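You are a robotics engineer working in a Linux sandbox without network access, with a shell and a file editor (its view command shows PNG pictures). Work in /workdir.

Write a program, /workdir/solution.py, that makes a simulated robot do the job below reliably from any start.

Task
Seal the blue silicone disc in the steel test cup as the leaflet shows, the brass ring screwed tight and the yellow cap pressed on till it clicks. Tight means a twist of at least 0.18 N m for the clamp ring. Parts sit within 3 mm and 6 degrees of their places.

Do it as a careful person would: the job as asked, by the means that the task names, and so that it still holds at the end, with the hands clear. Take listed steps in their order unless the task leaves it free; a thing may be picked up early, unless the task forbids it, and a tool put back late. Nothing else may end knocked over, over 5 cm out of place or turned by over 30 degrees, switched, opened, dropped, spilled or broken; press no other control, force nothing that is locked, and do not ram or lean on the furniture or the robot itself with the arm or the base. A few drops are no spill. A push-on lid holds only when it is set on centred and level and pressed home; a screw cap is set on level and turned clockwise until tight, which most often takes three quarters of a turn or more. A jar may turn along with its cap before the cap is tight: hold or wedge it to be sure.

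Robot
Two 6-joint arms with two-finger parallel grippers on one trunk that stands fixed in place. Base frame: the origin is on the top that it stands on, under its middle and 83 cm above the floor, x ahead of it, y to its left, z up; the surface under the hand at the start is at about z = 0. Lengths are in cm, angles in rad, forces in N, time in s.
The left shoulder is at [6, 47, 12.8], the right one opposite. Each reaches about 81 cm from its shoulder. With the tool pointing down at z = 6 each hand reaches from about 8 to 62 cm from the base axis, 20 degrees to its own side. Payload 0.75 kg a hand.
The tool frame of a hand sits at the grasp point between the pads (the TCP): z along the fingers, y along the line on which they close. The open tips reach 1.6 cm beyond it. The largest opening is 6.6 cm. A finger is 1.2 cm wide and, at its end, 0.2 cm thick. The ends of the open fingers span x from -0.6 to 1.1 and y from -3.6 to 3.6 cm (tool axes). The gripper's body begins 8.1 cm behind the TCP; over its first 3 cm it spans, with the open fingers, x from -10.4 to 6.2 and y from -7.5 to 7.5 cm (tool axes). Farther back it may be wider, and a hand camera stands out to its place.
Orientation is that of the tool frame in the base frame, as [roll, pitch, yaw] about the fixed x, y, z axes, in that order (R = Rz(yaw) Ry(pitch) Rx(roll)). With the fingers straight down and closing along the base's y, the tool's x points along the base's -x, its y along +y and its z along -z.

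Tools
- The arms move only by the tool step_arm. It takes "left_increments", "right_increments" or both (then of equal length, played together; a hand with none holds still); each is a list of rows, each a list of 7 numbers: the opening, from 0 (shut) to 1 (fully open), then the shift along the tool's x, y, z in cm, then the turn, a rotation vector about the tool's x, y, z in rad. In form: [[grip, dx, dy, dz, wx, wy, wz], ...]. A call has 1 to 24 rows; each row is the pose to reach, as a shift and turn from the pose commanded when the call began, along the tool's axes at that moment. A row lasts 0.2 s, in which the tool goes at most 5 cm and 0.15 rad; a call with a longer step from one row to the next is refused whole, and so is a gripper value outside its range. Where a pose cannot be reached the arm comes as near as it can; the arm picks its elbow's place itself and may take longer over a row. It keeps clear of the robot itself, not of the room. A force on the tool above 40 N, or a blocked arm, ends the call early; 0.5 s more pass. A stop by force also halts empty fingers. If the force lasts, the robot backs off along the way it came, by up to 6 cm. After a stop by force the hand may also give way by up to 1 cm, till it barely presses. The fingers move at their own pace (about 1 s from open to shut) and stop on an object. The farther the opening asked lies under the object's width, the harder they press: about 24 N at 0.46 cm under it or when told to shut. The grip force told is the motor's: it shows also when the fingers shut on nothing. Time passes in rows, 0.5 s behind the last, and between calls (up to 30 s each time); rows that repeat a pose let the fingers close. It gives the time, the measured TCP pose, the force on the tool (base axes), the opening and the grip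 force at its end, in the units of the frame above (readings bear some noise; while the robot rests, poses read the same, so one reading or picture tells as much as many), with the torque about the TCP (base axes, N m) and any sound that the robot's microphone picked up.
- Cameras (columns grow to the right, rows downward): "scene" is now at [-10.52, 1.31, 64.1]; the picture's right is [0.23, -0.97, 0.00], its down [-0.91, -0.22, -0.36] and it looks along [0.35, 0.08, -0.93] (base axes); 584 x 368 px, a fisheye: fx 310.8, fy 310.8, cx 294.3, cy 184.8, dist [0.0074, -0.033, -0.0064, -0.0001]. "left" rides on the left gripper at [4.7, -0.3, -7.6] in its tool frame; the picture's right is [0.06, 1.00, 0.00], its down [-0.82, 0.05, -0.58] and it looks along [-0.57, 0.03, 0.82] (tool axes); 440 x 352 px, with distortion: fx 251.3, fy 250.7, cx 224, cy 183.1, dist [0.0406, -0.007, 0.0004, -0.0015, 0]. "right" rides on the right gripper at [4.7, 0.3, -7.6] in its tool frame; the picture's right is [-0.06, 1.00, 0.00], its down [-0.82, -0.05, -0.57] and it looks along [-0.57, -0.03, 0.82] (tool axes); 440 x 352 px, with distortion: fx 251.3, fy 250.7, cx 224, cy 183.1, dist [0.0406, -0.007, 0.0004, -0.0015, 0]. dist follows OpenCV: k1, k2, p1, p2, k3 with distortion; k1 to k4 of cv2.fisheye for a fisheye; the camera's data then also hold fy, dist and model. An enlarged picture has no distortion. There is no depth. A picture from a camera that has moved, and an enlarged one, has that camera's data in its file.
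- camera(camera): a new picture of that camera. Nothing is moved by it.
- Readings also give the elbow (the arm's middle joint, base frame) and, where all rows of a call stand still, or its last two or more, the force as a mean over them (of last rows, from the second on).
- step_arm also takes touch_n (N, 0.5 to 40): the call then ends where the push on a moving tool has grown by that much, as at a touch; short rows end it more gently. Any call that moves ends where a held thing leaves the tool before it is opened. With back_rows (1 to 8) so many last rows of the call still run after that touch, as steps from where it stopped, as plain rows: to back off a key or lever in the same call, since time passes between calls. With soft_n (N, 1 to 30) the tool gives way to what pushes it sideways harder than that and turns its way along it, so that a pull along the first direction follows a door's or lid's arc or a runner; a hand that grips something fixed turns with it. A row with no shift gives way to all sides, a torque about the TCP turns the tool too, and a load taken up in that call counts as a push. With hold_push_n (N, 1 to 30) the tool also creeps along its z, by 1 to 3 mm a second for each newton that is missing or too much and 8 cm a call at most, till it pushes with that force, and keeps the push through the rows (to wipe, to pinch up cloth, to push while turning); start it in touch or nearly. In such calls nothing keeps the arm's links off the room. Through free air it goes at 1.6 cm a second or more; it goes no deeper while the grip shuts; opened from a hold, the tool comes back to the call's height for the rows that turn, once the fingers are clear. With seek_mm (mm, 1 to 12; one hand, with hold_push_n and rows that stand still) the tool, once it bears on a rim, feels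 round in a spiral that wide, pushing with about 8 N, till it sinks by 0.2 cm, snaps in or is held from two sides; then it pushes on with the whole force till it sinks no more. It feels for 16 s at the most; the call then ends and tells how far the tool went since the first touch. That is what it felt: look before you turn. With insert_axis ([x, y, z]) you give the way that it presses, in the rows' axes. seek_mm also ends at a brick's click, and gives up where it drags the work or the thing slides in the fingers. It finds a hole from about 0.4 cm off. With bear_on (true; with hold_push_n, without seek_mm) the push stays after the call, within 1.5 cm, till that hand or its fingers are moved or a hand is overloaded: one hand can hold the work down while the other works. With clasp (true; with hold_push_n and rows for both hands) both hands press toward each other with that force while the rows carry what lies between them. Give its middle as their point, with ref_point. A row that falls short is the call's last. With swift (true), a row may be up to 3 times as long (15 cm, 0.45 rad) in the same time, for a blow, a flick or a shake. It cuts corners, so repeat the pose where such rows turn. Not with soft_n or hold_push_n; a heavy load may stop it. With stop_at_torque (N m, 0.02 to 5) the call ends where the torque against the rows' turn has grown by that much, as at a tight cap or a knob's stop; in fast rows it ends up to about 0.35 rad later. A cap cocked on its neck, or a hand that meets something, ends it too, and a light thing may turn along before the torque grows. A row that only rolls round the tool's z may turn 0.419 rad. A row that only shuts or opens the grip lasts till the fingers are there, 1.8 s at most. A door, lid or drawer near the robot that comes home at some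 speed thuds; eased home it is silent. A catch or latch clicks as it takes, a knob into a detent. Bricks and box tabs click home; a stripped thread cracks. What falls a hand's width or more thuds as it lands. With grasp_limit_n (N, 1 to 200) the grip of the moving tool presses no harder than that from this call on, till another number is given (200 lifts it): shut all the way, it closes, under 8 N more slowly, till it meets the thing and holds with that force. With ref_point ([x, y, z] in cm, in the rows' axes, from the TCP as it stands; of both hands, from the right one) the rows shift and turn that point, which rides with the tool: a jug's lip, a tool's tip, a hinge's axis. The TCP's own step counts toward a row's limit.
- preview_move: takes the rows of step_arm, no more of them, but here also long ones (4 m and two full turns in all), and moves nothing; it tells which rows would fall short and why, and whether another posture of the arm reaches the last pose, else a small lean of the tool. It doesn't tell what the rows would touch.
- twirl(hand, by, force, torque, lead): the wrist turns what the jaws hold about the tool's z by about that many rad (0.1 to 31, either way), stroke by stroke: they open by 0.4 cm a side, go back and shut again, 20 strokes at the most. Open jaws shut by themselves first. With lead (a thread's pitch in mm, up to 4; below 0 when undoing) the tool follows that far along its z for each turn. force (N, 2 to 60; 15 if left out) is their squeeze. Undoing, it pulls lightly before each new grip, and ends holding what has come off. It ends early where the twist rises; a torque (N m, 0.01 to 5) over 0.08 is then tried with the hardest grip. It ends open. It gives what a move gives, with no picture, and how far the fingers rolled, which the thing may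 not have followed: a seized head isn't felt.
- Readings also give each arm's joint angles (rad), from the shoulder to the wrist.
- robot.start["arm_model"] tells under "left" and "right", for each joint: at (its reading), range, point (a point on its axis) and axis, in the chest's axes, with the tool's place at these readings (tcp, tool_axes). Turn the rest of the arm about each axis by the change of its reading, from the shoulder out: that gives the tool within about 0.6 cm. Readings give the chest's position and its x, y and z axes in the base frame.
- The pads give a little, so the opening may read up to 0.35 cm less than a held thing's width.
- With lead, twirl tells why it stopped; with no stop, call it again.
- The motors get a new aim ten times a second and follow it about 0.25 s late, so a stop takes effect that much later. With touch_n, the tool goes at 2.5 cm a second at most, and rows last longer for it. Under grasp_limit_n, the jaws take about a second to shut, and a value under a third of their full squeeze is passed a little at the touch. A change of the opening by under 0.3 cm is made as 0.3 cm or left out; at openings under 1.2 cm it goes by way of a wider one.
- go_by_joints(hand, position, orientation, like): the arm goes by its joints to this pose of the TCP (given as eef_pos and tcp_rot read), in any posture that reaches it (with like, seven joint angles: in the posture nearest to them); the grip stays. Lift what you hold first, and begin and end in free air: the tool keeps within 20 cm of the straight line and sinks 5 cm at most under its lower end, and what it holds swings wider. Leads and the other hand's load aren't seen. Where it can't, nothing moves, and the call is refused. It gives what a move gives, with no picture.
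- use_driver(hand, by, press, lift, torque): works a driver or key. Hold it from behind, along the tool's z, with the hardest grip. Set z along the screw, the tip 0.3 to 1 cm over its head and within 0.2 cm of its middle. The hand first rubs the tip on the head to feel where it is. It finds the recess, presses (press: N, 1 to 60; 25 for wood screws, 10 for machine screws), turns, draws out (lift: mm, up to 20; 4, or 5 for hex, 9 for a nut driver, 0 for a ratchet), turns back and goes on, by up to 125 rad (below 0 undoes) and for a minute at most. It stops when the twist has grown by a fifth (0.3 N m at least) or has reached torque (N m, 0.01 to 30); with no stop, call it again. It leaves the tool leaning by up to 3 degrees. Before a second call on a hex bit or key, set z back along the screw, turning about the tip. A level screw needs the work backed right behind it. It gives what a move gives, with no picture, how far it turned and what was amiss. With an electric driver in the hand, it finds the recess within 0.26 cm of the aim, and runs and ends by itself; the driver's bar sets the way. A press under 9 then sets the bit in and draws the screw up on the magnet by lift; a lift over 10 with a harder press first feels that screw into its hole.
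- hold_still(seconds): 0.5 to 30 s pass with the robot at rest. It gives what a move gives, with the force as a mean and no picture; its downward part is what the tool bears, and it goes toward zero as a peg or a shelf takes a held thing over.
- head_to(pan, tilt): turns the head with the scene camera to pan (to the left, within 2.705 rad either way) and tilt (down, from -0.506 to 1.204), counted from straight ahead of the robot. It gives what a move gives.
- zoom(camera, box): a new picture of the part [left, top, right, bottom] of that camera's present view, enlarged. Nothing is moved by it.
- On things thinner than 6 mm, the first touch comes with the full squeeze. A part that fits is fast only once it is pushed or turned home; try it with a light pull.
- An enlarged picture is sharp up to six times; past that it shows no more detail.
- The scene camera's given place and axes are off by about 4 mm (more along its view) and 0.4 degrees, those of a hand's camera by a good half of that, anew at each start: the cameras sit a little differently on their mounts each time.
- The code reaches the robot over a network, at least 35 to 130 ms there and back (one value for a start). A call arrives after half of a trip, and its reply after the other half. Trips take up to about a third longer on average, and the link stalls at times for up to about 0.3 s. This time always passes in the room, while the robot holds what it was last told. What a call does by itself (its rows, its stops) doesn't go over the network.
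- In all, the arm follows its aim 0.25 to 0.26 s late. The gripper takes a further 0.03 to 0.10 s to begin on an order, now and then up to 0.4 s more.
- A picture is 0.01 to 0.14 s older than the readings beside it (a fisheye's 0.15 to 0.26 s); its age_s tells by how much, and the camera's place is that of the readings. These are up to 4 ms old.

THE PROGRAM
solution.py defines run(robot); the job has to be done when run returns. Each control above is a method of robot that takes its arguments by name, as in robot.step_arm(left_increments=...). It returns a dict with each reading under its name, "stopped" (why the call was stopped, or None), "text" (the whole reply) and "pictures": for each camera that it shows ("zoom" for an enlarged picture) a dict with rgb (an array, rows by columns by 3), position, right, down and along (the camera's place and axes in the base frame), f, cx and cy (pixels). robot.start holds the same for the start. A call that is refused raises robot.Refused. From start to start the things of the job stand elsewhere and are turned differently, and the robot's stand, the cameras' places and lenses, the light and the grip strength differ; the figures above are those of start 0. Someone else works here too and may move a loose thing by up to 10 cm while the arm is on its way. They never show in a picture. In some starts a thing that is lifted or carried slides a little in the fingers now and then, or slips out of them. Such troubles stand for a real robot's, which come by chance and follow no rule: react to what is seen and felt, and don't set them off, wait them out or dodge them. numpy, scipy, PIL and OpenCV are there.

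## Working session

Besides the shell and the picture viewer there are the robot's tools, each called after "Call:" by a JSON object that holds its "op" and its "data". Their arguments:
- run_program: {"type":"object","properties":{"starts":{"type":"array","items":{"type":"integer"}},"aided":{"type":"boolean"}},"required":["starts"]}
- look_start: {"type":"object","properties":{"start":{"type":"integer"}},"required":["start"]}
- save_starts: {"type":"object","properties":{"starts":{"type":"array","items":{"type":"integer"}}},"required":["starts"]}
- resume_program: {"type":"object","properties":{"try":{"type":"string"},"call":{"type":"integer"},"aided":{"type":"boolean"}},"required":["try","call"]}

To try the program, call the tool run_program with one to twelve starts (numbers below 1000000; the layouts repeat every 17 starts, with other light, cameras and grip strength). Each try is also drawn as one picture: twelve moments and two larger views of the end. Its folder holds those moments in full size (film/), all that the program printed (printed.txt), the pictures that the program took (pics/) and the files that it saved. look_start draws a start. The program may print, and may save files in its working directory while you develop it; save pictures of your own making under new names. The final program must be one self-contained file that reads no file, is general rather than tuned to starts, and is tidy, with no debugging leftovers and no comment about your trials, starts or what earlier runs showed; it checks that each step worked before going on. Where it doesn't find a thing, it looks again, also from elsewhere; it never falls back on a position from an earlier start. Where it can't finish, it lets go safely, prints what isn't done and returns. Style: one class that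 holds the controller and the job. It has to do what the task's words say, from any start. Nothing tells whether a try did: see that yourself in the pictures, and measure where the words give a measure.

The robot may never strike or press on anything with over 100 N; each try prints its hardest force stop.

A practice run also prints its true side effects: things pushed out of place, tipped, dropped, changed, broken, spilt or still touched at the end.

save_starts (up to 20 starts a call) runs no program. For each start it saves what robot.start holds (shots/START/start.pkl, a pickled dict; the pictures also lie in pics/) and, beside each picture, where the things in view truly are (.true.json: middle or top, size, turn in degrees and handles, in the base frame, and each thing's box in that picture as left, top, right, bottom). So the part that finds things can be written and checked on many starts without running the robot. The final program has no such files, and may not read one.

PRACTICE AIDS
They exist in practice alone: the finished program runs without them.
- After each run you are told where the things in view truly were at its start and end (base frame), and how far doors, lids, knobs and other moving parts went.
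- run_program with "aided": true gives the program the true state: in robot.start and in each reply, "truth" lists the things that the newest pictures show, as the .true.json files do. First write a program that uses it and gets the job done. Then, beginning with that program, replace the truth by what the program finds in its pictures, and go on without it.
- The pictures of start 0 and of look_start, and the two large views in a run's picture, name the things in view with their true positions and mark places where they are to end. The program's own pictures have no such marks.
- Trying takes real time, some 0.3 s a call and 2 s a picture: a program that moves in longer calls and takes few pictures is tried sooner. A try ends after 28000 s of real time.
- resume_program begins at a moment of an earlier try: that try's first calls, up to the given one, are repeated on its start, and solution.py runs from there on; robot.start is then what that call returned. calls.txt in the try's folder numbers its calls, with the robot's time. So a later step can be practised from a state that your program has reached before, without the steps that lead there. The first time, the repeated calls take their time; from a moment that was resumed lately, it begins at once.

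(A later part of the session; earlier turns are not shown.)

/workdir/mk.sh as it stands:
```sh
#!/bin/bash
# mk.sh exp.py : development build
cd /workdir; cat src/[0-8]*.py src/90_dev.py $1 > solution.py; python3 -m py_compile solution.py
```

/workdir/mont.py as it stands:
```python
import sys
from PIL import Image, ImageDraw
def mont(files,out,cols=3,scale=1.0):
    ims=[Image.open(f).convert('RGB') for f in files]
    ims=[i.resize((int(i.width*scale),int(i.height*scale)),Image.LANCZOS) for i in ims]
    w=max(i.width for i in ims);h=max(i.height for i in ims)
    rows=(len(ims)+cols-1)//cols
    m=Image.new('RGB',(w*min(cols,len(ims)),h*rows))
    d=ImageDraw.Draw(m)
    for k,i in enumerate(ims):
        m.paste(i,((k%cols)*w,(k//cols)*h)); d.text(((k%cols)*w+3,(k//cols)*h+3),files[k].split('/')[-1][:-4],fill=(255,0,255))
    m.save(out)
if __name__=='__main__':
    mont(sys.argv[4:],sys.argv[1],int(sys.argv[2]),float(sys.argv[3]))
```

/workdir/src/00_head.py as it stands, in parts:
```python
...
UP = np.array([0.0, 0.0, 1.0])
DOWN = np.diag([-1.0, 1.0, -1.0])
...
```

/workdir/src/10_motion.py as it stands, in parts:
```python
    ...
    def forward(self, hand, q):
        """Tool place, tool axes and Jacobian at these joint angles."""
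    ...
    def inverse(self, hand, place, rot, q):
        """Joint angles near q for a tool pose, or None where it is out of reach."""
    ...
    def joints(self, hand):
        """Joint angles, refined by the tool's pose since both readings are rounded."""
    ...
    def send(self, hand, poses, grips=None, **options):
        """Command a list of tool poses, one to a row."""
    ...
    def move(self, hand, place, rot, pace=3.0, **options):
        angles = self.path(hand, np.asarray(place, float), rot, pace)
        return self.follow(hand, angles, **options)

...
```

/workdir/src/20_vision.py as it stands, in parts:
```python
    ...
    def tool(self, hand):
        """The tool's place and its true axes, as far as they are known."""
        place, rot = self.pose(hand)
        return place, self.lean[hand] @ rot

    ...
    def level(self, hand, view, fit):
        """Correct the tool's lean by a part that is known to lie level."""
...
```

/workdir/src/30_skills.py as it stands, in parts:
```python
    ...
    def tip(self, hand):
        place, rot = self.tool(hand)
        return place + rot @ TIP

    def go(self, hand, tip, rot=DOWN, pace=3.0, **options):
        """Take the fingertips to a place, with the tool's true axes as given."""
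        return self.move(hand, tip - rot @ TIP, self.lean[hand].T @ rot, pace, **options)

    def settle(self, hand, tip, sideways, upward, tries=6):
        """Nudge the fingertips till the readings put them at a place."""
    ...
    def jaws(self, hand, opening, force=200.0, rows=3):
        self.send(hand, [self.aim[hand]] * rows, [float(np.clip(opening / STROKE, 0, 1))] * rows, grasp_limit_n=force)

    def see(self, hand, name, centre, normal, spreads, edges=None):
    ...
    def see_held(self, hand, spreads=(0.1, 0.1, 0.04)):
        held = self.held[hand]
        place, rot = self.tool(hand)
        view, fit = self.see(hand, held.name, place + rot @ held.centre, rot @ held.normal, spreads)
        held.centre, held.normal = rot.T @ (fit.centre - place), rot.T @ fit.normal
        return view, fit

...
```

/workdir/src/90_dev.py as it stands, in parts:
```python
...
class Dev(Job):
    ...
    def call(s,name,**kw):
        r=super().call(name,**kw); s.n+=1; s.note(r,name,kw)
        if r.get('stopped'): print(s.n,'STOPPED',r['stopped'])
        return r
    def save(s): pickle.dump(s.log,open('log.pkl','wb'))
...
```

```bash
cd /workdir && for r in 007 008 009 010; do echo == $r; tail -n +1 runs/${r}_*/printed.txt | cut -c1-130 | head -64; done; cat e5.py e6.py
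```

```text
== 007
edge [-0.33  2.51 -3.38] [ 0.65  1.56  9.   -3.74 -0.54  4.72] [1.279, 0.511, 0.0, 1.337, 0.005, 1.3, 1.278]
edge [-0.53  1.21 -3.48] [ 3.49  4.16  4.93 -7.92 -1.33  9.72] [1.283, 0.513, 0.0, 1.333, 0.002, 1.299, 1.283]
edge [-0.43  0.61 -2.78] [ 3.63  5.86 -0.28 -7.91  2.42  4.7 ] [1.283, 0.517, 0.0, 1.328, 0.002, 1.302, 1.278]
edge [-0.73  1.41 -3.48] [ 1.72  4.22  4.94 -2.79 -0.22  1.04] [1.281, 0.515, 0.0, 1.333, 0.007, 1.299, 1.274]
relax [-1.33 -0.19 -3.38] [ 6.61  7.04 -0.22 -9.82 -0.4   5.95] [1.286, 0.517, 0.0, 1.328, 0.0, 1.299, 1.279]
relax [-0.03  1.81 -3.48] [ 2.13  3.14  6.68 -7.9  -1.45  0.44] [1.281, 0.513, 0.0, 1.335, 0.002, 1.299, 1.274]
relax [-0.93  3.21 -3.38] [ 2.06 -0.11 11.86 -5.31  0.02  4.55] [1.281, 0.51, 0.0, 1.34, 0.005, 1.3, 1.278]
relax [-1.13  2.71 -4.08] [ 4.16  1.2  12.07 -8.95 -2.71  6.6 ] [1.283, 0.511, 0.0, 1.34, 0.0, 1.297, 1.279]
dither [ 1.57  0.31 -2.18] [-0.47  5.69 -2.06 -7.07  0.63  1.54] [1.279, 0.517, 0.0, 1.326, 0.002, 1.3, 1.274]
dither [ 1.07  0.61 -2.48] [ 0.62  7.65 -4.36 -7.84  5.77  1.19] [1.279, 0.518, 0.0, 1.325, 0.002, 1.306, 1.274]
dither [ 1.37  1.61 -3.98] [-1.17  8.9  -1.37 -6.24  5.4  -0.93] [1.278, 0.518, 0.0, 1.326, 0.003, 1.306, 1.272]
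dither [ 0.87  2.21 -3.68] [ 0.08  8.29 -1.31 -7.82  9.03  0.91] [1.279, 0.518, 0.0, 1.326, 0.002, 1.309, 1.274]
j0+0 [ 0.77  2.01 -2.68] [ 1.03  3.13  3.95 -9.47  2.22  0.61] [1.279, 0.513, 0.0, 1.332, 0.0, 1.302, 1.274]
j0+1 [ 0.27  2.91 -3.18] [ 0.34  2.03  7.53 -6.52  2.49  0.36] [1.279, 0.511, 0.0, 1.335, 0.003, 1.302, 1.274]
j0+2 [ 0.17  1.61 -2.68] [ 2.53  2.82  4.47 -9.66  0.4   0.89] [1.281, 0.513, 0.0, 1.332, 0.0, 1.3, 1.274]
j0+3 [-2.13  2.51 -3.88] [ 5.25  0.71 12.23 -6.3  -2.4   2.77] [1.285, 0.511, 0.0, 1.34, 0.003, 1.297, 1.276]
j0+4 [-1.53  2.41 -3.18] [ 4.37 -0.51 11.85 -7.03 -2.88  1.44] [1.283, 0.51, 0.0, 1.34, 0.002, 1.297, 1.274]
j1+0 [ 0.47  2.11 -3.78] [ 0.78  2.7   8.49 -7.5  -3.16 -0.79] [1.279, 0.513, 0.0, 1.337, 0.002, 1.297, 1.272]
j1+1 [-0.33  1.91 -3.58] [ 2.76  2.3   8.49 -8.07 -2.89  0.78] [1.283, 0.513, 0.0, 1.337, 0.002, 1.297, 1.274]
j1+2 [-1.83  2.51 -3.18] [ 5.25  0.79  9.66 -7.83  0.73  5.99] [1.285, 0.511, 0.0, 1.337, 0.002, 1.3, 1.279]
j1+3 [ 0.17  2.51 -4.88] [ 1.46  5.65  7.31 -8.22  0.08  0.65] [1.281, 0.515, 0.0, 1.335, 0.002, 1.3, 1.274]
j1+4 [ 0.07  2.01 -5.38] [ 2.43  7.22  6.41 -9.48 -1.21  0.8 ] [1.281, 0.517, 0.0, 1.335, 0.0, 1.299, 1.274]
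j2+0 [-0.23  1.01 -2.98] [ 1.72  5.92  0.21 -4.7   3.41 -0.69] [1.281, 0.515, 0.0, 1.328, 0.005, 1.304, 1.272]
j2+1 [-0.03  0.71 -4.28] [ 2.71  8.06  1.16 -7.81 -0.07  1.22] [1.281, 0.518, 0.0, 1.33, 0.002, 1.3, 1.274]
j2+2 [-0.03  1.61 -4.28] [ 2.33  5.64  5.22 -8.11 -0.98  0.57] [1.281, 0.515, 0.0, 1.333, 0.002, 1.299, 1.274]
j2+3 [-1.13  1.61 -4.98] [ 3.75  6.47  6.3  -6.23 -1.13  8.02] [1.283, 0.517, 0.0, 1.335, 0.003, 1.299, 1.281]
j2+4 [-0.23  1.61 -4.68] [ 2.51  7.16  4.08 -7.57  0.53  2.08] [1.281, 0.517, 0.0, 1.332, 0.002, 1.3, 1.276]
j4+0 [ 0.57  1.41 -3.58] [ 1.36  5.37  3.29 -8.29  0.13  0.61] [1.281, 0.515, 0.0, 1.332, 0.002, 1.3, 1.274]
j4+1 [-0.73  2.11 -3.38] [ 2.51  2.64  7.22 -5.87  0.26  2.85] [1.281, 0.513, 0.0, 1.335, 0.003, 1.3, 1.276]
j4+2 [-0.33  0.81 -2.48] [ 2.9   4.56  0.88 -6.77  2.12  2.17] [1.283, 0.515, 0.0, 1.33, 0.003, 1.302, 1.276]
j4+3 [-2.13  2.31 -2.98] [ 5.19  0.44  9.54 -5.95  0.41  4.2 ] [1.283, 0.511, 0.0, 1.337, 0.003, 1.3, 1.278]
j4+4 [-1.53  1.61 -3.58] [ 4.07  3.36  6.67 -5.03 -0.27  4.52] [1.283, 0.513, 0.0, 1.335, 0.005, 1.3, 1.278]
hold [-1.53  1.51 -3.48] [ 4.12  3.34  6.37 -5.01 -0.28  4.54] [1.283, 0.513, 0.0, 1.335, 0.005, 1.3, 1.278]
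hold [-1.43  1.51 -3.38] [ 3.95  3.21  6.24 -5.07 -0.2   4.47] [1.283, 0.513, 0.0, 1.335, 0.005, 1.3, 1.278]
hold [-1.43  1.51 -3.38] [ 3.95  3.21  6.24 -5.07 -0.2   4.47] [1.283, 0.513, 0.0, 1.335, 0.005, 1.3, 1.278]
hold [-1.33  1.51 -3.28] [ 3.74  2.97  6.3  -5.01 -0.41  4.35] [1.283, 0.513, 0.0, 1.335, 0.005, 1.3, 1.278]
hold [-1.33  1.51 -3.28] [ 3.74  2.97  6.3  -5.01 -0.41  4.35] [1.283, 0.513, 0.0, 1.335, 0.005, 1.3, 1.278]
== 008
0 1.5 [ 0.   -0.23  0.04] [0.  0.  0.1] [-0.2, 1.9, 0.0] [-0.04, -0.03, 0.03]
0 3.0 [ 0.06 -0.   -0.34] [ 0.  -0.1  0.1] [0.1, 0.4, -0.6] [-0.02, -0.03, 0.08]
0 4.5 [-0. -0.  0.] [0. 0. 0.] [1.1, -1.2, 0.3] [0.02, -0.02, 0.03]
0 6.0 [ 0.2  -0.07  0.11] [-0.1  0.   0. ] [0.9, -1.4, -0.1] [0.02, -0.02, 0.04]
0 7.5 [ 0.25  0.16 -0.27] [-0.1 -0.1  0. ] [1.2, -2.7, 0.3] [0.02, 0.04, 0.02]
0 9.0 [ 2.2  -0.22 -0.32] [-1.  -0.4  0.2] [1.4, -4.5, 0.0] [0.1, 0.01, -0.04]
0 10.5 [ 0.14 -0.29  0.49] [-0.1  0.1  0. ] [0.8, -3.8, 0.5] [0.06, -0.02, 0.09]
0 12.0 [ 2.78  0.71 -0.17] [-1.3 -0.4 -0.3] [1.1, -3.5, 0.9] [0.06, -0.01, 0.01]
0 13.5 [ 2.14 -0.45  0.06] [-1.  -0.3  0.2] [2.0, -4.4, -0.1] [-0.02, -0.05, -0.02]
0 15.0 [ 0.84 -0.27  0.11] [-0.4 -0.1  0.1] [0.9, -3.3, -0.5] [0.07, 0.02, 0.05]
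0 13.5 [ 0.14 -0.29  0.49] [-0.1  0.1  0. ] [1.6, -0.9, -0.6] [0.01, 0.01, 0.09]
0 12.0 [ 0.06  0.23 -0.38] [ 0.  -0.1  0. ] [0.2, 0.1, -1.2] [-0.06, -0.04, 0.12]
0 10.5 [ 0.25  0.16 -0.27] [-0.1 -0.1  0. ] [-0.9, 0.8, -1.0] [-0.05, -0.05, -0.04]
0 9.0 [-0. -0.  0.] [0. 0. 0.] [0.9, -3.8, -0.5] [0.03, -0.02, -0.01]
0 7.5 [ 0.   -0.23  0.04] [0.  0.  0.1] [-0.2, 0.1, 0.0] [0.01, 0.0, 0.05]
0 6.0 [-0.06 -0.23  0.38] [0.  0.1 0. ] [0.0, -4.1, 0.0] [0.06, 0.0, 0.06]
0 4.5 [-0.25 -0.16  0.27] [0.1 0.1 0. ] [0.4, -3.4, 0.4] [0.05, 0.02, 0.1]
0 3.0 [-0.2   0.07 -0.11] [0.1 0.  0. ] [-0.9, 2.7, -1.3] [-0.08, -0.05, -0.05]
0 1.5 [-2.9  -0.71  0.85] [1.3 0.6 0.1] [0.0, -1.1, -0.3] [0.0, -0.02, 0.01]
0 0.0 [-0.2  -0.16 -0.08] [0.1 0.  0.1] [-1.6, 3.7, -1.0] [-0.09, -0.03, 0.01]
0 -1.5 [-0.84  0.04 -0.07] [0.4 0.1 0. ] [-0.1, -2.1, -0.1] [0.03, -0.04, 0.05]
0 -3.0 [-3.43 -0.51  0.17] [1.6 0.5 0.2] [-0.6, 0.6, -0.6] [0.0, -0.05, 0.04]
0 -4.5 [-0.2   0.07 -0.11] [0.1 0.  0. ] [-0.1, -0.2, -0.8] [-0.01, -0.06, 0.0]
0 -6.0 [-0.39 -0.09 -0.19] [0.2 0.  0.1] [-1.7, 3.9, -0.1] [-0.13, -0.05, 0.01]
0 -7.5 [-3.24 -0.58  0.28] [1.5 0.5 0.2] [-0.8, 0.6, -1.1] [-0.03, -0.07, 0.07]
0 -9.0 [-0.39  0.13 -0.23] [0.2 0.  0. ] [-1.0, 1.7, -0.3] [0.08, -0.05, -0.02]
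0 -7.5 [-0.2   0.07 -0.11] [0.1 0.  0. ] [-0.7, 0.1, 0.1] [0.09, -0.04, -0.1]
0 -6.0 [ 0.   -0.23  0.04] [0.  0.  0.1] [-0.3, 0.7, -0.3] [0.06, -0.01, -0.12]
0 -4.5 [-0.2   0.07 -0.11] [0.1 0.  0. ] [-0.3, -1.0, -0.7] [-0.01, 0.0, 0.03]
0 -3.0 [ 0.12  0.45 -0.76] [ 0.  -0.2  0. ] [1.0, -4.2, 1.2] [0.09, 0.0, 0.05]
0 -1.5 [ 0.06  0.23 -0.38] [ 0.  -0.1  0. ] [1.6, -4.3, 0.4] [0.13, 0.01, -0.02]
0 0.0 [-0.    0.23 -0.04] [ 0.   0.  -0.1] [1.1, -1.7, 0.9] [0.1, -0.01, -0.06]
1 3.0 [-0.08 -2.17  3.31] [-0.2  0.8  0.1] [-1.5, 6.5, -2.3] [-0.13, 0.02, -0.09]
1 6.0 [ 0.25  0.16 -0.27] [-0.1 -0.1  0. ] [-0.1, 2.3, 0.9] [0.12, 0.09, -0.01]
1 9.0 [ 0.2   2.62 -4.07] [ 0.2 -1.  -0.1] [0.7, -0.7, 1.9] [0.11, 0.07, -0.08]
1 12.0 [0.1  1.72 5.38] [-0.5  1.5 -2.4] [-2.3, 8.9, -0.5] [-0.1, -0.1, -0.07]
1 15.0 [ 0.16  1.65 -2.44] [ 0.1 -0.6 -0.1] [-0.7, 4.1, 0.8] [0.09, -0.03, 0.02]
1 18.0 [-0.29  2.92 -2.51] [ 0.3 -0.5 -0.7] [-0.9, 1.5, 3.0] [0.09, -0.02, -0.01]
1 21.0 [-1.    3.39  1.54] [ 0.3  0.7 -2.1] [-0.8, 5.7, -0.4] [-0.1, 0.07, -0.05]
1 24.0 [0.61 6.12 4.17] [-0.7  1.3 -4.2] [-3.8, 10.9, -0.4] [-0.12, -0.07, -0.04]
1 27.0 [ 0.18  0.68 -1.14] [ 0.  -0.3  0. ] [-2.4, 6.9, 0.6] [0.12, -0.02, -0.03]
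1 30.0 [-0.65  4.71 -4.48] [ 0.6 -0.9 -1. ] [-1.7, 5.2, 1.9] [0.09, -0.05, -0.05]
1 27.0 [ 0.08 -0.29  0.84] [-0.1  0.2 -0.1] [-1.1, 6.4, 1.1] [-0.13, -0.09, -0.02]
1 24.0 [ 0.22 -0.81  1.37] [-0.2  0.3  0. ] [-2.1, 5.7, 0.0] [-0.06, -0.07, -0.05]
1 21.0 [ 0.04  0.97 -1.64] [ 0.1 -0.4  0. ] [1.1, -2.1, 0.7] [0.08, -0.02, -0.04]
1 18.0 [ 0.63 -2.15  2.93] [-0.5  0.6  0.2] [-0.7, 1.2, -2.2] [-0.08, -0.07, -0.04]
1 15.0 [ 0.73  1.97 -3.32] [-0.1 -0.9  0. ] [1.7, -2.4, -0.8] [0.12, -0.06, 0.0]
1 12.0 [-0.02 -1.95  2.93] [-0.2  0.7  0.1] [-1.6, 3.6, -3.1] [-0.06, -0.11, 0.0]
1 9.0 [ 0.02  3.5  -6.93] [ 0.5 -1.7  0.3] [3.2, -12.0, -0.7] [0.11, 0.04, -0.05]
1 6.0 [ 0.2  -1.43  0.34] [-0.1  0.   0.6] [3.5, -11.0, -1.3] [-0.13, -0.01, -0.05]
1 3.0 [-0.26 -3.08  4.49] [-0.2  1.1  0.2] [2.7, -3.0, -2.9] [-0.14, -0.01, -0.07]
1 0.0 [ 0.35 -6.33  2.73] [-0.3  0.4  2.3] [1.9, -6.5, -1.7] [0.11, 0.09, -0.04]
1 -3.0 [ 0.06 -0.45 -0.27] [ 0.  -0.1  0.3] [1.6, -4.5, -3.8] [-0.14, 0.0, 0.0]
1 -6.0 [-0.29 -2.3  -1.64] [ 0.3 -0.5  1.6] [1.3, -4.4, -3.8] [-0.02, 0.04, -0.03]
1 -9.0 [ 0.06 -4.35 -3.37] [ 0.3 -1.1  3.1] [3.0, -11.5, 0.2] [0.1, 0.05, 0.0]
1 -12.0 [ 0.02 -3.02  1.63] [-0.1  0.3  1. ] [2.3, -8.0, -2.3] [-0.14, 0.02, -0.02]
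1 -15.0 [ 0.57 -4.9  -0.01] [-0.2 -0.3  2.4] [2.5, -9.5, -1.4] [0.08, 0.06, -0.01]
1 -18.0 [-0.2  -2.2   0.26] [0.1 0.  1. ] [2.7, -10.1, -0.1] [-0.05, 0.03, -0.03]
1 -15.0 [-0.02  0.52 -1.22] [ 0.1 -0.3  0.1] [2.9, -11.9, 0.3] [0.1, 0.08, -0.06]
1 -12.0 [ 0.14 -0.29  0.49] [-0.1  0.1  0. ] [1.1, -3.7, -1.4] [-0.11, 0.0, -0.05]
1 -9.0 [ 0.02 -0.97  1.29] [-0.1  0.3  0.1] [1.0, -3.5, 0.0] [0.15, -0.02, -0.03]
1 -6.0 [ 0.    1.56 -4.  ] [ 0.3 -1.   0.4] [1.6, -6.7, 1.5] [0.13, 0.02, -0.05]
1 -3.0 [ 0.04 -0.81  2.4 ] [-0.2  0.6 -0.3] [-0.4, -0.4, -0.3] [-0.01, 0.03, -0.04]
1 0.0 [ 0.12  0.68 -0.8 ] [ 0.  -0.2 -0.1] [1.0, -2.4, -0.2] [0.11, 0.07, -0.02]
== 009
t 0.0 [-0.95  1.75 -1.98] [-0.34  1.03  1.12 -0.21  0.04 -0.03]
t 0.3 [-0.85  1.55 -1.58] [ 0.18  0.5  -0.1   0.17 -0.34 -0.  ]
t 0.6 [-0.35  1.35 -1.38] [-0.03  0.45  0.69  0.04  0.27  0.04]
t 0.9 [-0.15  1.15 -0.98] [ 0.19  0.48  0.33  0.18 -0.07  0.04]
t 1.2 [-0.25  1.05 -0.58] [ 0.12  0.31  0.05  0.16 -0.11  0.05]
t 1.5 [-0.05  1.05 -0.38] [ 0.21  0.35 -0.07  0.2  -0.19  0.06]
t 1.8 [ 0.15  0.95 -0.18] [ 0.17  0.45  0.05  0.13 -0.19  0.04]
t 2.1 [0.55 0.55 0.02] [ 0.03  0.23 -0.12  0.13 -0.15  0.07]
t 2.4 [0.75 0.55 0.02] [ 0.36 -0.44 -1.31  0.3  -0.55  0.06]
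t 2.7 [0.95 0.65 0.02] [ 0.29 -0.15 -0.46  0.26 -0.16  0.06]
t 2.4 [1.05 0.75 0.02] [ 0.2   0.03 -0.33  0.21 -0.22  0.1 ]
t 2.1 [1.05 0.85 0.02] [ 0.01 -0.33 -1.25  0.08 -0.59  0.04]
t 1.8 [1.05 1.15 0.02] [ 0.09  0.23 -0.4   0.1  -0.35  0.03]
t 1.5 [1.05 1.25 0.02] [ 0.23  0.01 -0.79  0.17 -0.49  0.04]
t 1.2 [1.05 1.25 0.12] [-0.16  0.16 -0.03 -0.06 -0.07 -0.02]
t 0.9 [1.05 1.25 0.12] [-0.06  0.27 -0.19 -0.02 -0.27 -0.01]
t 0.6 [1.05 1.15 0.22] [-0.14 -0.26 -0.41 -0.11 -0.12 -0.  ]
t 0.3 [0.95 0.95 0.32] [-0.33  0.34  0.71 -0.26  0.24 -0.07]
t 0.0 [0.85 0.85 0.42] [-0.16 -0.1  -0.19 -0.14 -0.1  -0.07]
t -0.3 [0.85 0.65 0.52] [-0.05  0.26  0.59 -0.07  0.22 -0.06]
t -0.6 [0.85 0.65 0.62] [-0.09  0.31  0.73 -0.13  0.24 -0.09]
t -0.9 [0.75 0.45 0.82] [ 0.19  0.22  0.72  0.05  0.31 -0.07]
t -1.2 [0.75 0.25 0.92] [-0.11  0.2   0.34 -0.13  0.05 -0.07]
t -1.5 [-0.05 -0.35  0.82] [-0.58 -0.04  0.41 -0.36  0.23 -0.06]
t -1.8 [-0.25 -0.45  0.72] [-0.48 -0.01 -0.77 -0.31 -0.41 -0.07]
t -2.1 [-0.65 -0.85  0.82] [-0.36  0.05  0.2  -0.26  0.14 -0.06]
yaw 0 [-0.65 -0.85  0.82] [-0.11  0.03  0.39  0.    0.3   0.04]
yaw 1 [-0.65 -0.85  0.72] [-0.04  0.02  0.14  0.02  0.15  0.05]
yaw 2 [-0.55 -0.85  0.72] [-0.18  0.14  0.21 -0.06  0.09  0.02]
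yaw 3 [-0.45 -0.85  0.72] [ 0.03 -0.16  0.48  0.13  0.43  0.11]
yaw 4 [-0.35 -0.95  0.72] [ 0.1  -0.13  0.34  0.1   0.32  0.07]
yaw 5 [-1.05 -1.25  0.72] [ 0.11  0.16 -0.16 -0.   -0.21 -0.01]
yaw 6 [-0.85 -1.15  0.72] [ 0.25 -0.    0.22  0.13  0.16  0.02]
yaw 7 [-0.65 -1.05  0.62] [ 0.48 -0.01  0.3   0.23  0.17 -0.01]
yaw 8 [-0.65 -0.95  0.62] [ 0.19 -0.04 -0.1   0.04 -0.05 -0.04]
yaw 9 [-0.55 -0.85  0.52] [ 0.14  0.2   0.22 -0.01  0.01 -0.06]
yaw 10 [-0.85 -1.05  0.62] [ 0.47  0.12  0.52  0.22  0.27 -0.06]
yaw 11 [-0.75 -1.15  0.62] [ 0.26 -0.13  0.48  0.07  0.38 -0.03]
yaw 12 [-0.75 -1.15  0.72] [ 0.19 -0.21  0.18  0.05  0.23 -0.04]
yaw 13 [-0.45 -0.55  0.72] [-0.05 -0.37  0.09 -0.05  0.32 -0.05]
yaw 12 [-0.45 -0.65  0.62] [ 0.11 -0.03  0.09  0.03  0.1  -0.03]
yaw 11 [-0.55 -0.65  0.82] [ 0.08  0.06  0.11  0.06 -0.05 -0.01]
yaw 10 [-0.55 -0.65  0.92] [ 0.03  0.13  0.39  0.01  0.14 -0.02]
yaw 9 [-0.55 -0.75  0.92] [-0.01  0.31  0.15 -0.06 -0.14 -0.07]
yaw 8 [-0.55 -0.75  0.92] [ 0.12 -0.02 -0.07  0.01  0.03 -0.05]
yaw 7 [-0.55 -0.75  0.92] [ 0.06 -0.14 -0.27  0.02 -0.07 -0.01]
yaw 6 [-0.55 -0.85  0.82] [-0.14 -0.01 -0.12 -0.08 -0.01 -0.01]
yaw 5 [-0.55 -0.85  0.92] [0.14 0.07 0.18 0.18 0.05 0.08]
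yaw 4 [-0.35 -0.95  0.82] [ 0.39 -0.19 -0.81  0.33 -0.33  0.08]
yaw 3 [-0.35 -0.85  0.72] [ 0.03 -0.27 -0.77  0.14 -0.31  0.08]
yaw 2 [-0.35 -0.65  0.62] [-0.1   0.34  0.11  0.04 -0.06  0.07]
yaw 1 [-0.35 -0.55  0.62] [ 0.06  0.05 -0.5   0.15 -0.31  0.09]
yaw 0 [-0.25 -0.25  0.22] [-0.02  0.08 -0.23  0.1  -0.16  0.1 ]
yaw -1 [-0.15 -0.25  0.22] [-0.05  0.07 -0.1   0.07 -0.09  0.08]
yaw -2 [-0.15 -0.15  0.22] [ 0.12 -0.13 -0.28  0.17 -0.1   0.09]
== 010
[ 0.14 -0.18  2.8 ] [0.04 1.12 1.2 ] [ 0.54  0.22 -0.8 ] [-0.06  0.32  0.1 ] [-0.06  0.32  0.1 ] [-0.21 -0.    0.21]
    [ 0.3   8.87 -3.31 -8.58 -0.69  0.    5.63 13.3  13.67  4.    4.82  5.5 ]
[-0.35 -0.54 -0.82] [-0.05  3.06 -2.32] [-0.45  0.56  0.28] [-0.35  0.66  0.08] [-0.35  0.56  0.28] [-0.02 -0.    0.09]
[-0.64  1.13 -0.56] [ 0.86 -0.67  0.84] [ 0.46  0.63 -0.46] [ 0.26 -0.97  0.14] [ 0.26 -0.87  0.24] [0.38 0.12 0.15]
[ 0.05  0.83 -0.61] [ 1.55 -1.27 -0.11] [-0.15  2.13 -0.11] [0.95 0.73 0.09] [ 0.65 -0.57  0.29] [0.21 0.   0.38]
[-0.65 -0.01 -0.44] [2.75 0.79 0.06] [-0.85  0.29 -0.04] [-0.65 -1.11  0.06] [-0.55 -1.11  0.26] [ 0.21 -0.17  0.32]
    [  0.93  10.44   1.29 -12.03   3.32   0.     3.49  12.     6.61   4.5    4.11   5.5 ]
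[-0.38 -1.76 -0.14] [-1.28  0.54 -0.64] [ 0.32  0.34 -0.24] [0.72 0.44 0.56] [0.82 0.24 0.76] [-0.38 -0.    0.38]
[-0.72 -0.53  0.69] [ 0.48 -0.03  0.69] [ 0.68 -0.23  0.19] [0.58 0.97 0.19] [0.58 0.87 0.29] [-0.21 -0.    0.21]
[-1.05  1.4  -0.43] [ 0.85 -1.   -0.23] [ 1.25 -0.7  -0.63] [ 0.65 -0.2   0.27] [ 0.65 -0.2   0.37] [0.09 0.23 0.32]
[-0.06  0.56  0.12] [0.14 0.06 0.42] [ 0.34 -0.24  0.42] [ 0.64  0.16 -0.98] [ 0.64  0.16 -0.78] [0.26 0.12 0.32]
    [ 0.74 10.13  1.29 -8.32 -0.08  0.    5.14 13.21  7.39  3.84  7.09  5.5 ]
[ 0.38 -0.41  0.27] [-0.02  0.29 -0.03] [ 0.18 -0.31  0.27] [ 0.48 -0.31  0.27] [ 0.48 -0.31  0.27] [-0.09 -0.17  0.32]
[ 1.01  0.81 -1.56] [ 0.91 -1.79  0.64] [0.01 0.71 1.34] [ 0.51 -0.19 -0.96] [ 0.41 -0.09 -0.86] [0.32 0.12 0.26]
[-0.61 -0.62  0.27] [-0.41  0.08  0.27] [0.39 0.18 0.07] [-0.01  0.98  0.17] [-0.01  0.88  0.37] [-0.09 -0.    0.09]
[ 0.78 -0.21  0.32] [-0.02  0.59 -0.68] [ 0.28  1.69 -0.68] [ 0.38  1.19 -0.48] [ 0.38  1.19 -0.28] [-0.09 -0.    0.44]
    [ 0.03  9.77  2.04 -8.99 -1.32  0.    5.17 12.45  6.66  4.04  7.49  5.5 ]
[-0.14  1.09  0.43] [ 0.86 -0.91  0.33] [ 0.46 -1.11 -0.17] [ 0.96 -0.91  0.43] [ 0.86 -0.91  0.53] [0.38 0.12 0.32]
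def run(robot):
    j=Dev(robot); rng=np.random.default_rng(0)
    j.move('right',[25,-30,25],DOWN)
    h='left'; C=np.array([20,0,9.])
    j.move(h,C,DOWN); j.move(h,C+[0,0,-1],DOWN)
    q=j.joints(h)-j.band[h][:,0]
    F=lambda d:j.forward(h,q+np.array(d)*1e-3)[:2]
    W=np.array([6,14,13,5,5,5.]); S=np.array([1,-1,1,1,-1,1.])
    def show(tag): print(tag,(j.pose(h)[0]-F(np.zeros(6))[0])*10,(j.joints(h)-q)*1e3,j.state[h+'_joint angles'])
    for k in range(4):
        j.send(h,[F(-2*W*S)]*3+[F(0*W)]+[F(1.2*W*S)]*3); show('edge')
    for k in range(4):
        j.send(h,[F(-2*W*S)]*3+[F(0*W)]+[F(1.2*W*S)]*3+[F(0*W)]); show('relax')
    for k in range(4):
        j.send(h,[F(W*S*a*(-1)**(i//2)) for i,a in enumerate(np.linspace(1.6,0.4,20))]+[F(0*W)]); show('dither')
    for jj in (0,1,2,4):
      for k in range(5):
        d=np.zeros(6); d[jj]=k
        j.send(h,[F(-2*W*S+d)]*3+[F(d)]+[F(1.2*W*S+d)]*3+[F(d)]); show(f'j{jj}+{k}')
    for k in range(5):
        j.call('hold_still',seconds=.5); show('hold')
    j.save()
def run(robot):
    j=Dev(robot); rng=np.random.default_rng(0)
    j.move('right',[25,-30,25],DOWN)
    h='left'; C=np.array([20,0,9.])
    j.move(h,C,DOWN); j.move(h,C+[0,0,-1],DOWN)
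    q=j.joints(h)-j.band[h][:,0]
    F=lambda d:j.forward(h,q+np.array(d)*1e-3)[:2]
    cur=np.zeros(6)
    j.send(h,[F(cur)]*3)
    for jj,st,n in ((0,1.5,16),(1,3,16),(2,3,16)):
        out=[]
        for s in [1]*(n//2+2)+[-1]*n+[1]*(n//2-2):
            p0=j.pose(h)[0]; d=np.zeros(6); d[jj]=s*st
            j.send(h,[F(cur+d/2),F(cur+d)]); cur+=d
            dq=np.linalg.solve(j.forward(h,q)[2][:3,:3],j.pose(h)[0]-p0)*1e3
            print(jj,cur[jj],dq,(j.pose(h)[0]-p0)*10,j.state[h+'_force'],j.state[h+'_wrist_torque'])
    j.save()
```

```bash
cd /workdir && cat > p2.py <<'EOF'
def run(robot):
    j=Dev(robot)
    j.call('head_to',pan=0,tilt=1.2)
    j.move('right',[22,-36,25],DOWN); j.move('left',[22,34,25],DOWN)
    T=j.call('camera',camera='scene')['truth']
    top=lambda n,k=0:[np.r_[t['centre'][:2],t['foot_top_z'][1]] for t in T if t['name']==n][k]
    h='left'; cup=top('desiccant capsule')
    j.go(h,cup+4*UP)
    v,f=j.see(h,'capsule',cup,UP,(.8,.4,.05)); j.level(h,v,f); off=f.centre-cup
    for k,force,depth,mode in((0,4,.6,'j2'),(1,4,.6,'fast'),(0,8,.6,'fast'),(1,8,.6,'j2'),(0,2,.6,'j2'),(1,20,.6,'j2')):
        print('---',force,depth,mode)
        name='gasket'; g=top('flat gasket',k)+off
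        j.grip[h]=.8; j.go(h,g+2*UP); v,f=j.see(h,name,g,UP,(.5,.3,.015))
        j.go(h,f.centre-depth*UP,pace=.7); j.settle(h,f.centre-depth*UP,.08,.12,4); v,f=j.see(h,name,f.centre,UP,(.2,.1,.015))
        j.jaws(h,0,force,8); p,R=j.tool(h); t0=j.tip(h)
        j.held[h]=SimpleNamespace(name=name,centre=R.T@(f.centre-p)*[1,0,1],normal=R.T@f.normal)
        j.see_held(h)
        if mode=='j2':
            p,R=j.aim[h]; q=j.inverse(h,p,R,j.joints(h))
            j.send(h,[j.forward(h,q+[0,-d,0,0,0,0])[:2] for d in(.02,.04,.055)])
        else:
            p,R=j.aim[h]; j.send(h,[(p+2.5*UP,R)]*2)
        print('lift',j.tip(h)-t0,j.state['left_opening'],j.state['left_finger_force']); j.see_held(h,(.15,.2,.05))
        if j.state['left_opening']>3.5:
            j.go(h,t0+[0,0,3]); j.see_held(h); d=j.held[h].centre[2]-1.6; t1=t0+(.3+d+depth)*UP; j.go(h,t1,pace=.7); j.settle(h,t1,.08,.15,3)
        j.jaws(h,5.4); j.held[h]=None; j.go(h,t0+4*UP)
    j.save()
EOF
./mk.sh p2.py
```

```text
(no output)
```

Call:
{"op": "run_program", "data": {"starts": [12], "aided": true}}

```text
start 12: the program ran to its end; ended at 163 s after 95 calls; force stops 0; side effects: none; picture: runs/016_start12/film.png
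truly, at the start (base frame, cm): test cup middle [26.6, -2.7, 2.2], turned -9.0 degrees; desiccant capsule middle [30.9, 19.7, 1.8], turned -89.0 degrees; flat gasket middle [23.4, 19.7, 1.7], turned -89.0 degrees; silicone disc middle [23.4, 11.7, 1.7], turned -89.0 degrees; flat gasket middle [30.9, 11.7, 1.7], turned -89.0 degrees; slip ring middle [18.1, -16.6, 2.0], turned -106.0 degrees; clamp ring middle [27.9, -27.3, 1.8], turned -119.0 degrees; dust cap middle [18.7, -3.8, 0.6], turned -39.0 degrees; parts board middle [26.4, 15.7, 0.9], turned -89.0 degrees; parts board middle [19.9, -21.3, 0.9], turned -106.0 degrees; table sign middle [54.0, 28.0, 5.5], turned -174.0 degrees; sealed pad case middle [32.2, -42.5, 1.6], turned -86.0 degrees; sealed button tin middle [23.5, -42.5, 1.7], turned -97.0 degrees; parts board middle [27.0, -42.5, 0.4], turned -90.0 degrees; leaflet middle [70.4, -1.5, 13.3], turned -92.0 degrees
truly, at the end (base frame, cm): test cup middle [26.6, -2.7, 2.2], turned -9.0 degrees; desiccant capsule middle [32.1, 18.6, 1.8], turned -96.0 degrees; flat gasket middle [17.2, 24.8, 0.1], turned 0.0 degrees; silicone disc middle [24.2, 11.2, 1.7], turned -94.0 degrees; flat gasket middle [23.3, 20.7, 1.5], turned -5.0 degrees; slip ring middle [18.1, -16.6, 2.0], turned -106.0 degrees; clamp ring middle [27.9, -27.3, 1.8], turned -119.0 degrees; dust cap middle [18.7, -3.8, 0.6], turned -39.0 degrees; parts board middle [27.4, 15.0, 0.9], turned -94.0 degrees; sealed button tin middle [23.5, -42.5, 1.7], turned -97.0 degrees; parts board middle [27.0, -42.5, 0.4], turned -90.0 degrees; sealed pad case middle [32.2, -42.5, 1.6], turned -86.0 degrees; table sign middle [54.0, 28.0, 5.5], turned -174.0 degrees; parts board middle [19.9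, -21.3, 0.9], turned -106.0 degrees; leaflet middle [70.4, -1.5, 13.3], turned -92.0 degrees; sixth island drawer middle [8.2, -16.0, -17.1], slid to 0.0 (shut 0.0, open 36.0)
truly, parts that move: sixth island drawer slides from 0 (shut) to 360 (open) mm: 0 at the start, 0 to 0 on the way, 0 at the end
0.01 -0.58] tilt [-0.06  1.2 ] q 0.80 seen 0.82 at [30.54 10.78  1.73]
30 STOPPED stopped in row 2 (left hand): the held thing left the tool; the commanded pose is now the measured one
lift [-0.31  0.51  1.93] 2.5 0.0
31 52s gasket in tool-TIP [ 0.17 -0.35 -0.59] tilt [-0.35  0.13] q 0.27 seen 0.74 at [30.15 10.93  3.66]
--- 8 0.6 fast
35 60s gasket in tool-TIP [-0.14 -0.64  2.01] tilt [ 0.38 -0.3 ] q 0.67 seen 1.00 at [23.2  18.62  1.55]
38 64s gasket in tool-TIP [ 0.01 -0.03 -0.7 ] tilt [ 0.65 -0.47] q 0.53 seen 1.00 at [23.18 18.65  1.59]
40 68s gasket in tool-TIP [ 0.12  0.02 -0.81] tilt [ 1.27 -0.18] q 0.79 seen 0.81 at [23.22 18.62  1.72]
41 STOPPED stopped in row 2 (left hand): the held thing left the tool; the commanded pose is now the measured one
lift [-0.26  0.14  2.03] 1.82 0.0
42 70s gasket in tool-TIP [ 0.34 -0.05 -0.54] tilt [ 0.73 -0.94] q 0.24 seen 0.72 at [22.75 18.7   3.48]
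--- 8 0.6 j2
46 77s gasket in tool-TIP [0.09 0.44 2.67] tilt [ 0.17 -0.09] q 0.50 seen 1.00 at [30.4  11.59  0.53]
52 87s gasket in tool-TIP [0.04 0.2  0.24] tilt [-0.26  0.13] q 0.45 seen 1.00 at [30.44 11.52  0.55]
54 94s gasket in tool-TIP [-0.15 -0.1   0.24] tilt [-0.23 -0.58] q 0.34 seen 1.00 at [30.65 11.05  0.53]
lift [0.01 0.06 0.03] 4.38 8.3
56 96s gasket in tool-TIP [-0.01  0.28  0.42] tilt [1.34 3.65] q 0.38 seen 0.93 at [30.52 11.48  0.38]
58 99s gasket in tool-TIP [0.15 0.13 0.55] tilt [5.  1.8] q 0.20 seen 0.80 at [30.06 11.66  1.29]
--- 2 0.6 j2
66 113s gasket in tool-TIP [-0.75 -0.88  1.77] tilt [0.83 0.23] q 0.67 seen 1.00 at [23.87 18.52  1.65]
72 123s gasket in tool-TIP [ 0.16  0.05 -0.5 ] tilt [0.92 0.21] q 0.24 seen 1.00 at [23.54 18.64  1.39]
74 130s gasket in tool-TIP [-0.02  0.07 -0.51] tilt [0.43 0.04] q 0.37 seen 0.82 at [23.79 18.64  1.41]
lift [ 0.24 -0.49  1.53] 2.56 0.1
76 132s gasket in tool-TIP [ 0.16  0.24 -0.42] tilt [-1.62  2.26] q 0.15 seen 0.72 at [23.85 18.33  2.84]
--- 20 0.6 j2
80 139s gasket in tool-TIP [-0.4  -1.27  1.57] tilt [ 0.26 -0.07] q 0.30 seen 0.91 at [31.01 10.04  1.25]
86 149s gasket in tool-TIP [-0.02 -0.17 -0.39] tilt [-0.01  0.01] q 0.25 seen 1.00 at [31.11  9.69  1.24]
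88 152s gasket in tool-TIP [ 0.06  0.04 -0.38] tilt [-0.5   0.08] q 0.31 seen 0.78 at [31.01  9.93  1.23]
lift [ 0.15 -0.16  1.44] 3.55 19.1
90 154s gasket in tool-TIP [-0.34 -0.01 -0.16] tilt [1.8  6.77] q 0.49 seen 0.81 at [31.56  9.72  2.46]
92 156s gasket in tool-TIP [-0.33  0.   -0.13] tilt [4.03 2.84] q 0.45 seen 0.80 at [31.1  10.29  3.24]
```

```bash
cd /workdir && head -20 runs/016*/printed.txt | cut -c1-150; python mont.py pics/a.png 6 0.7 $(ls runs/016*/v*.jpg | head -30)
```

```text
  calibrate (np.float64(1.0), array([-0.06,  0.06,  0.63]))
6 13s capsule in tool-TIP [ 0.14 -0.22  3.88] tilt [-3.34  0.19] q 0.86 seen 1.00 at [30.97 19.17  2.49]
--- 4 0.6 j2
8 17s gasket in tool-TIP [ 0.2  -0.42  1.9 ] tilt [-0.    0.42] q 0.98 seen 1.00 at [22.99 18.81  1.72]
13 25s gasket in tool-TIP [-0.01 -0.06 -0.59] tilt [0.28 0.5 ] q 0.81 seen 1.00 at [22.96 18.81  1.72]
15 28s gasket in tool-TIP [ 0.02  0.02 -0.56] tilt [-0.12  2.14] q 0.88 seen 0.83 at [22.93 18.91  1.71]
16 STOPPED stopped in row 3 (left hand): the held thing left the tool; the commanded pose is now the measured one
lift [ 0.27 -0.49  1.62] 2.82 0.1
17 30s gasket in tool-TIP [ 0.31  0.18 -0.3 ] tilt [-1.94  3.96] q 0.20 seen 0.77 at [22.89 18.59  3.05]
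--- 4 0.6 fast
21 37s gasket in tool-TIP [-0.1  -0.4   1.94] tilt [-0.17  0.29] q 0.93 seen 1.00 at [30.54 10.87  1.7 ]
27 47s gasket in tool-TIP [ 0.04 -0.01 -0.57] tilt [0.15 0.24] q 0.82 seen 1.00 at [30.52 10.86  1.74]
29 50s gasket in tool-TIP [ 0.08  0.01 -0.58] tilt [-0.06  1.2 ] q 0.80 seen 0.82 at [30.54 10.78  1.73]
30 STOPPED stopped in row 2 (left hand): the held thing left the tool; the commanded pose is now the measured one
lift [-0.31  0.51  1.93] 2.5 0.0
31 52s gasket in tool-TIP [ 0.17 -0.35 -0.59] tilt [-0.35  0.13] q 0.27 seen 0.74 at [30.15 10.93  3.66]
--- 8 0.6 fast
35 60s gasket in tool-TIP [-0.14 -0.64  2.01] tilt [ 0.38 -0.3 ] q 0.67 seen 1.00 at [23.2  18.62  1.55]
38 64s gasket in tool-TIP [ 0.01 -0.03 -0.7 ] tilt [ 0.65 -0.47] q 0.53 seen 1.00 at [23.18 18.65  1.59]
40 68s gasket in tool-TIP [ 0.12  0.02 -0.81] tilt [ 1.27 -0.18] q 0.79 seen 0.81 at [23.22 18.62  1.72]
```

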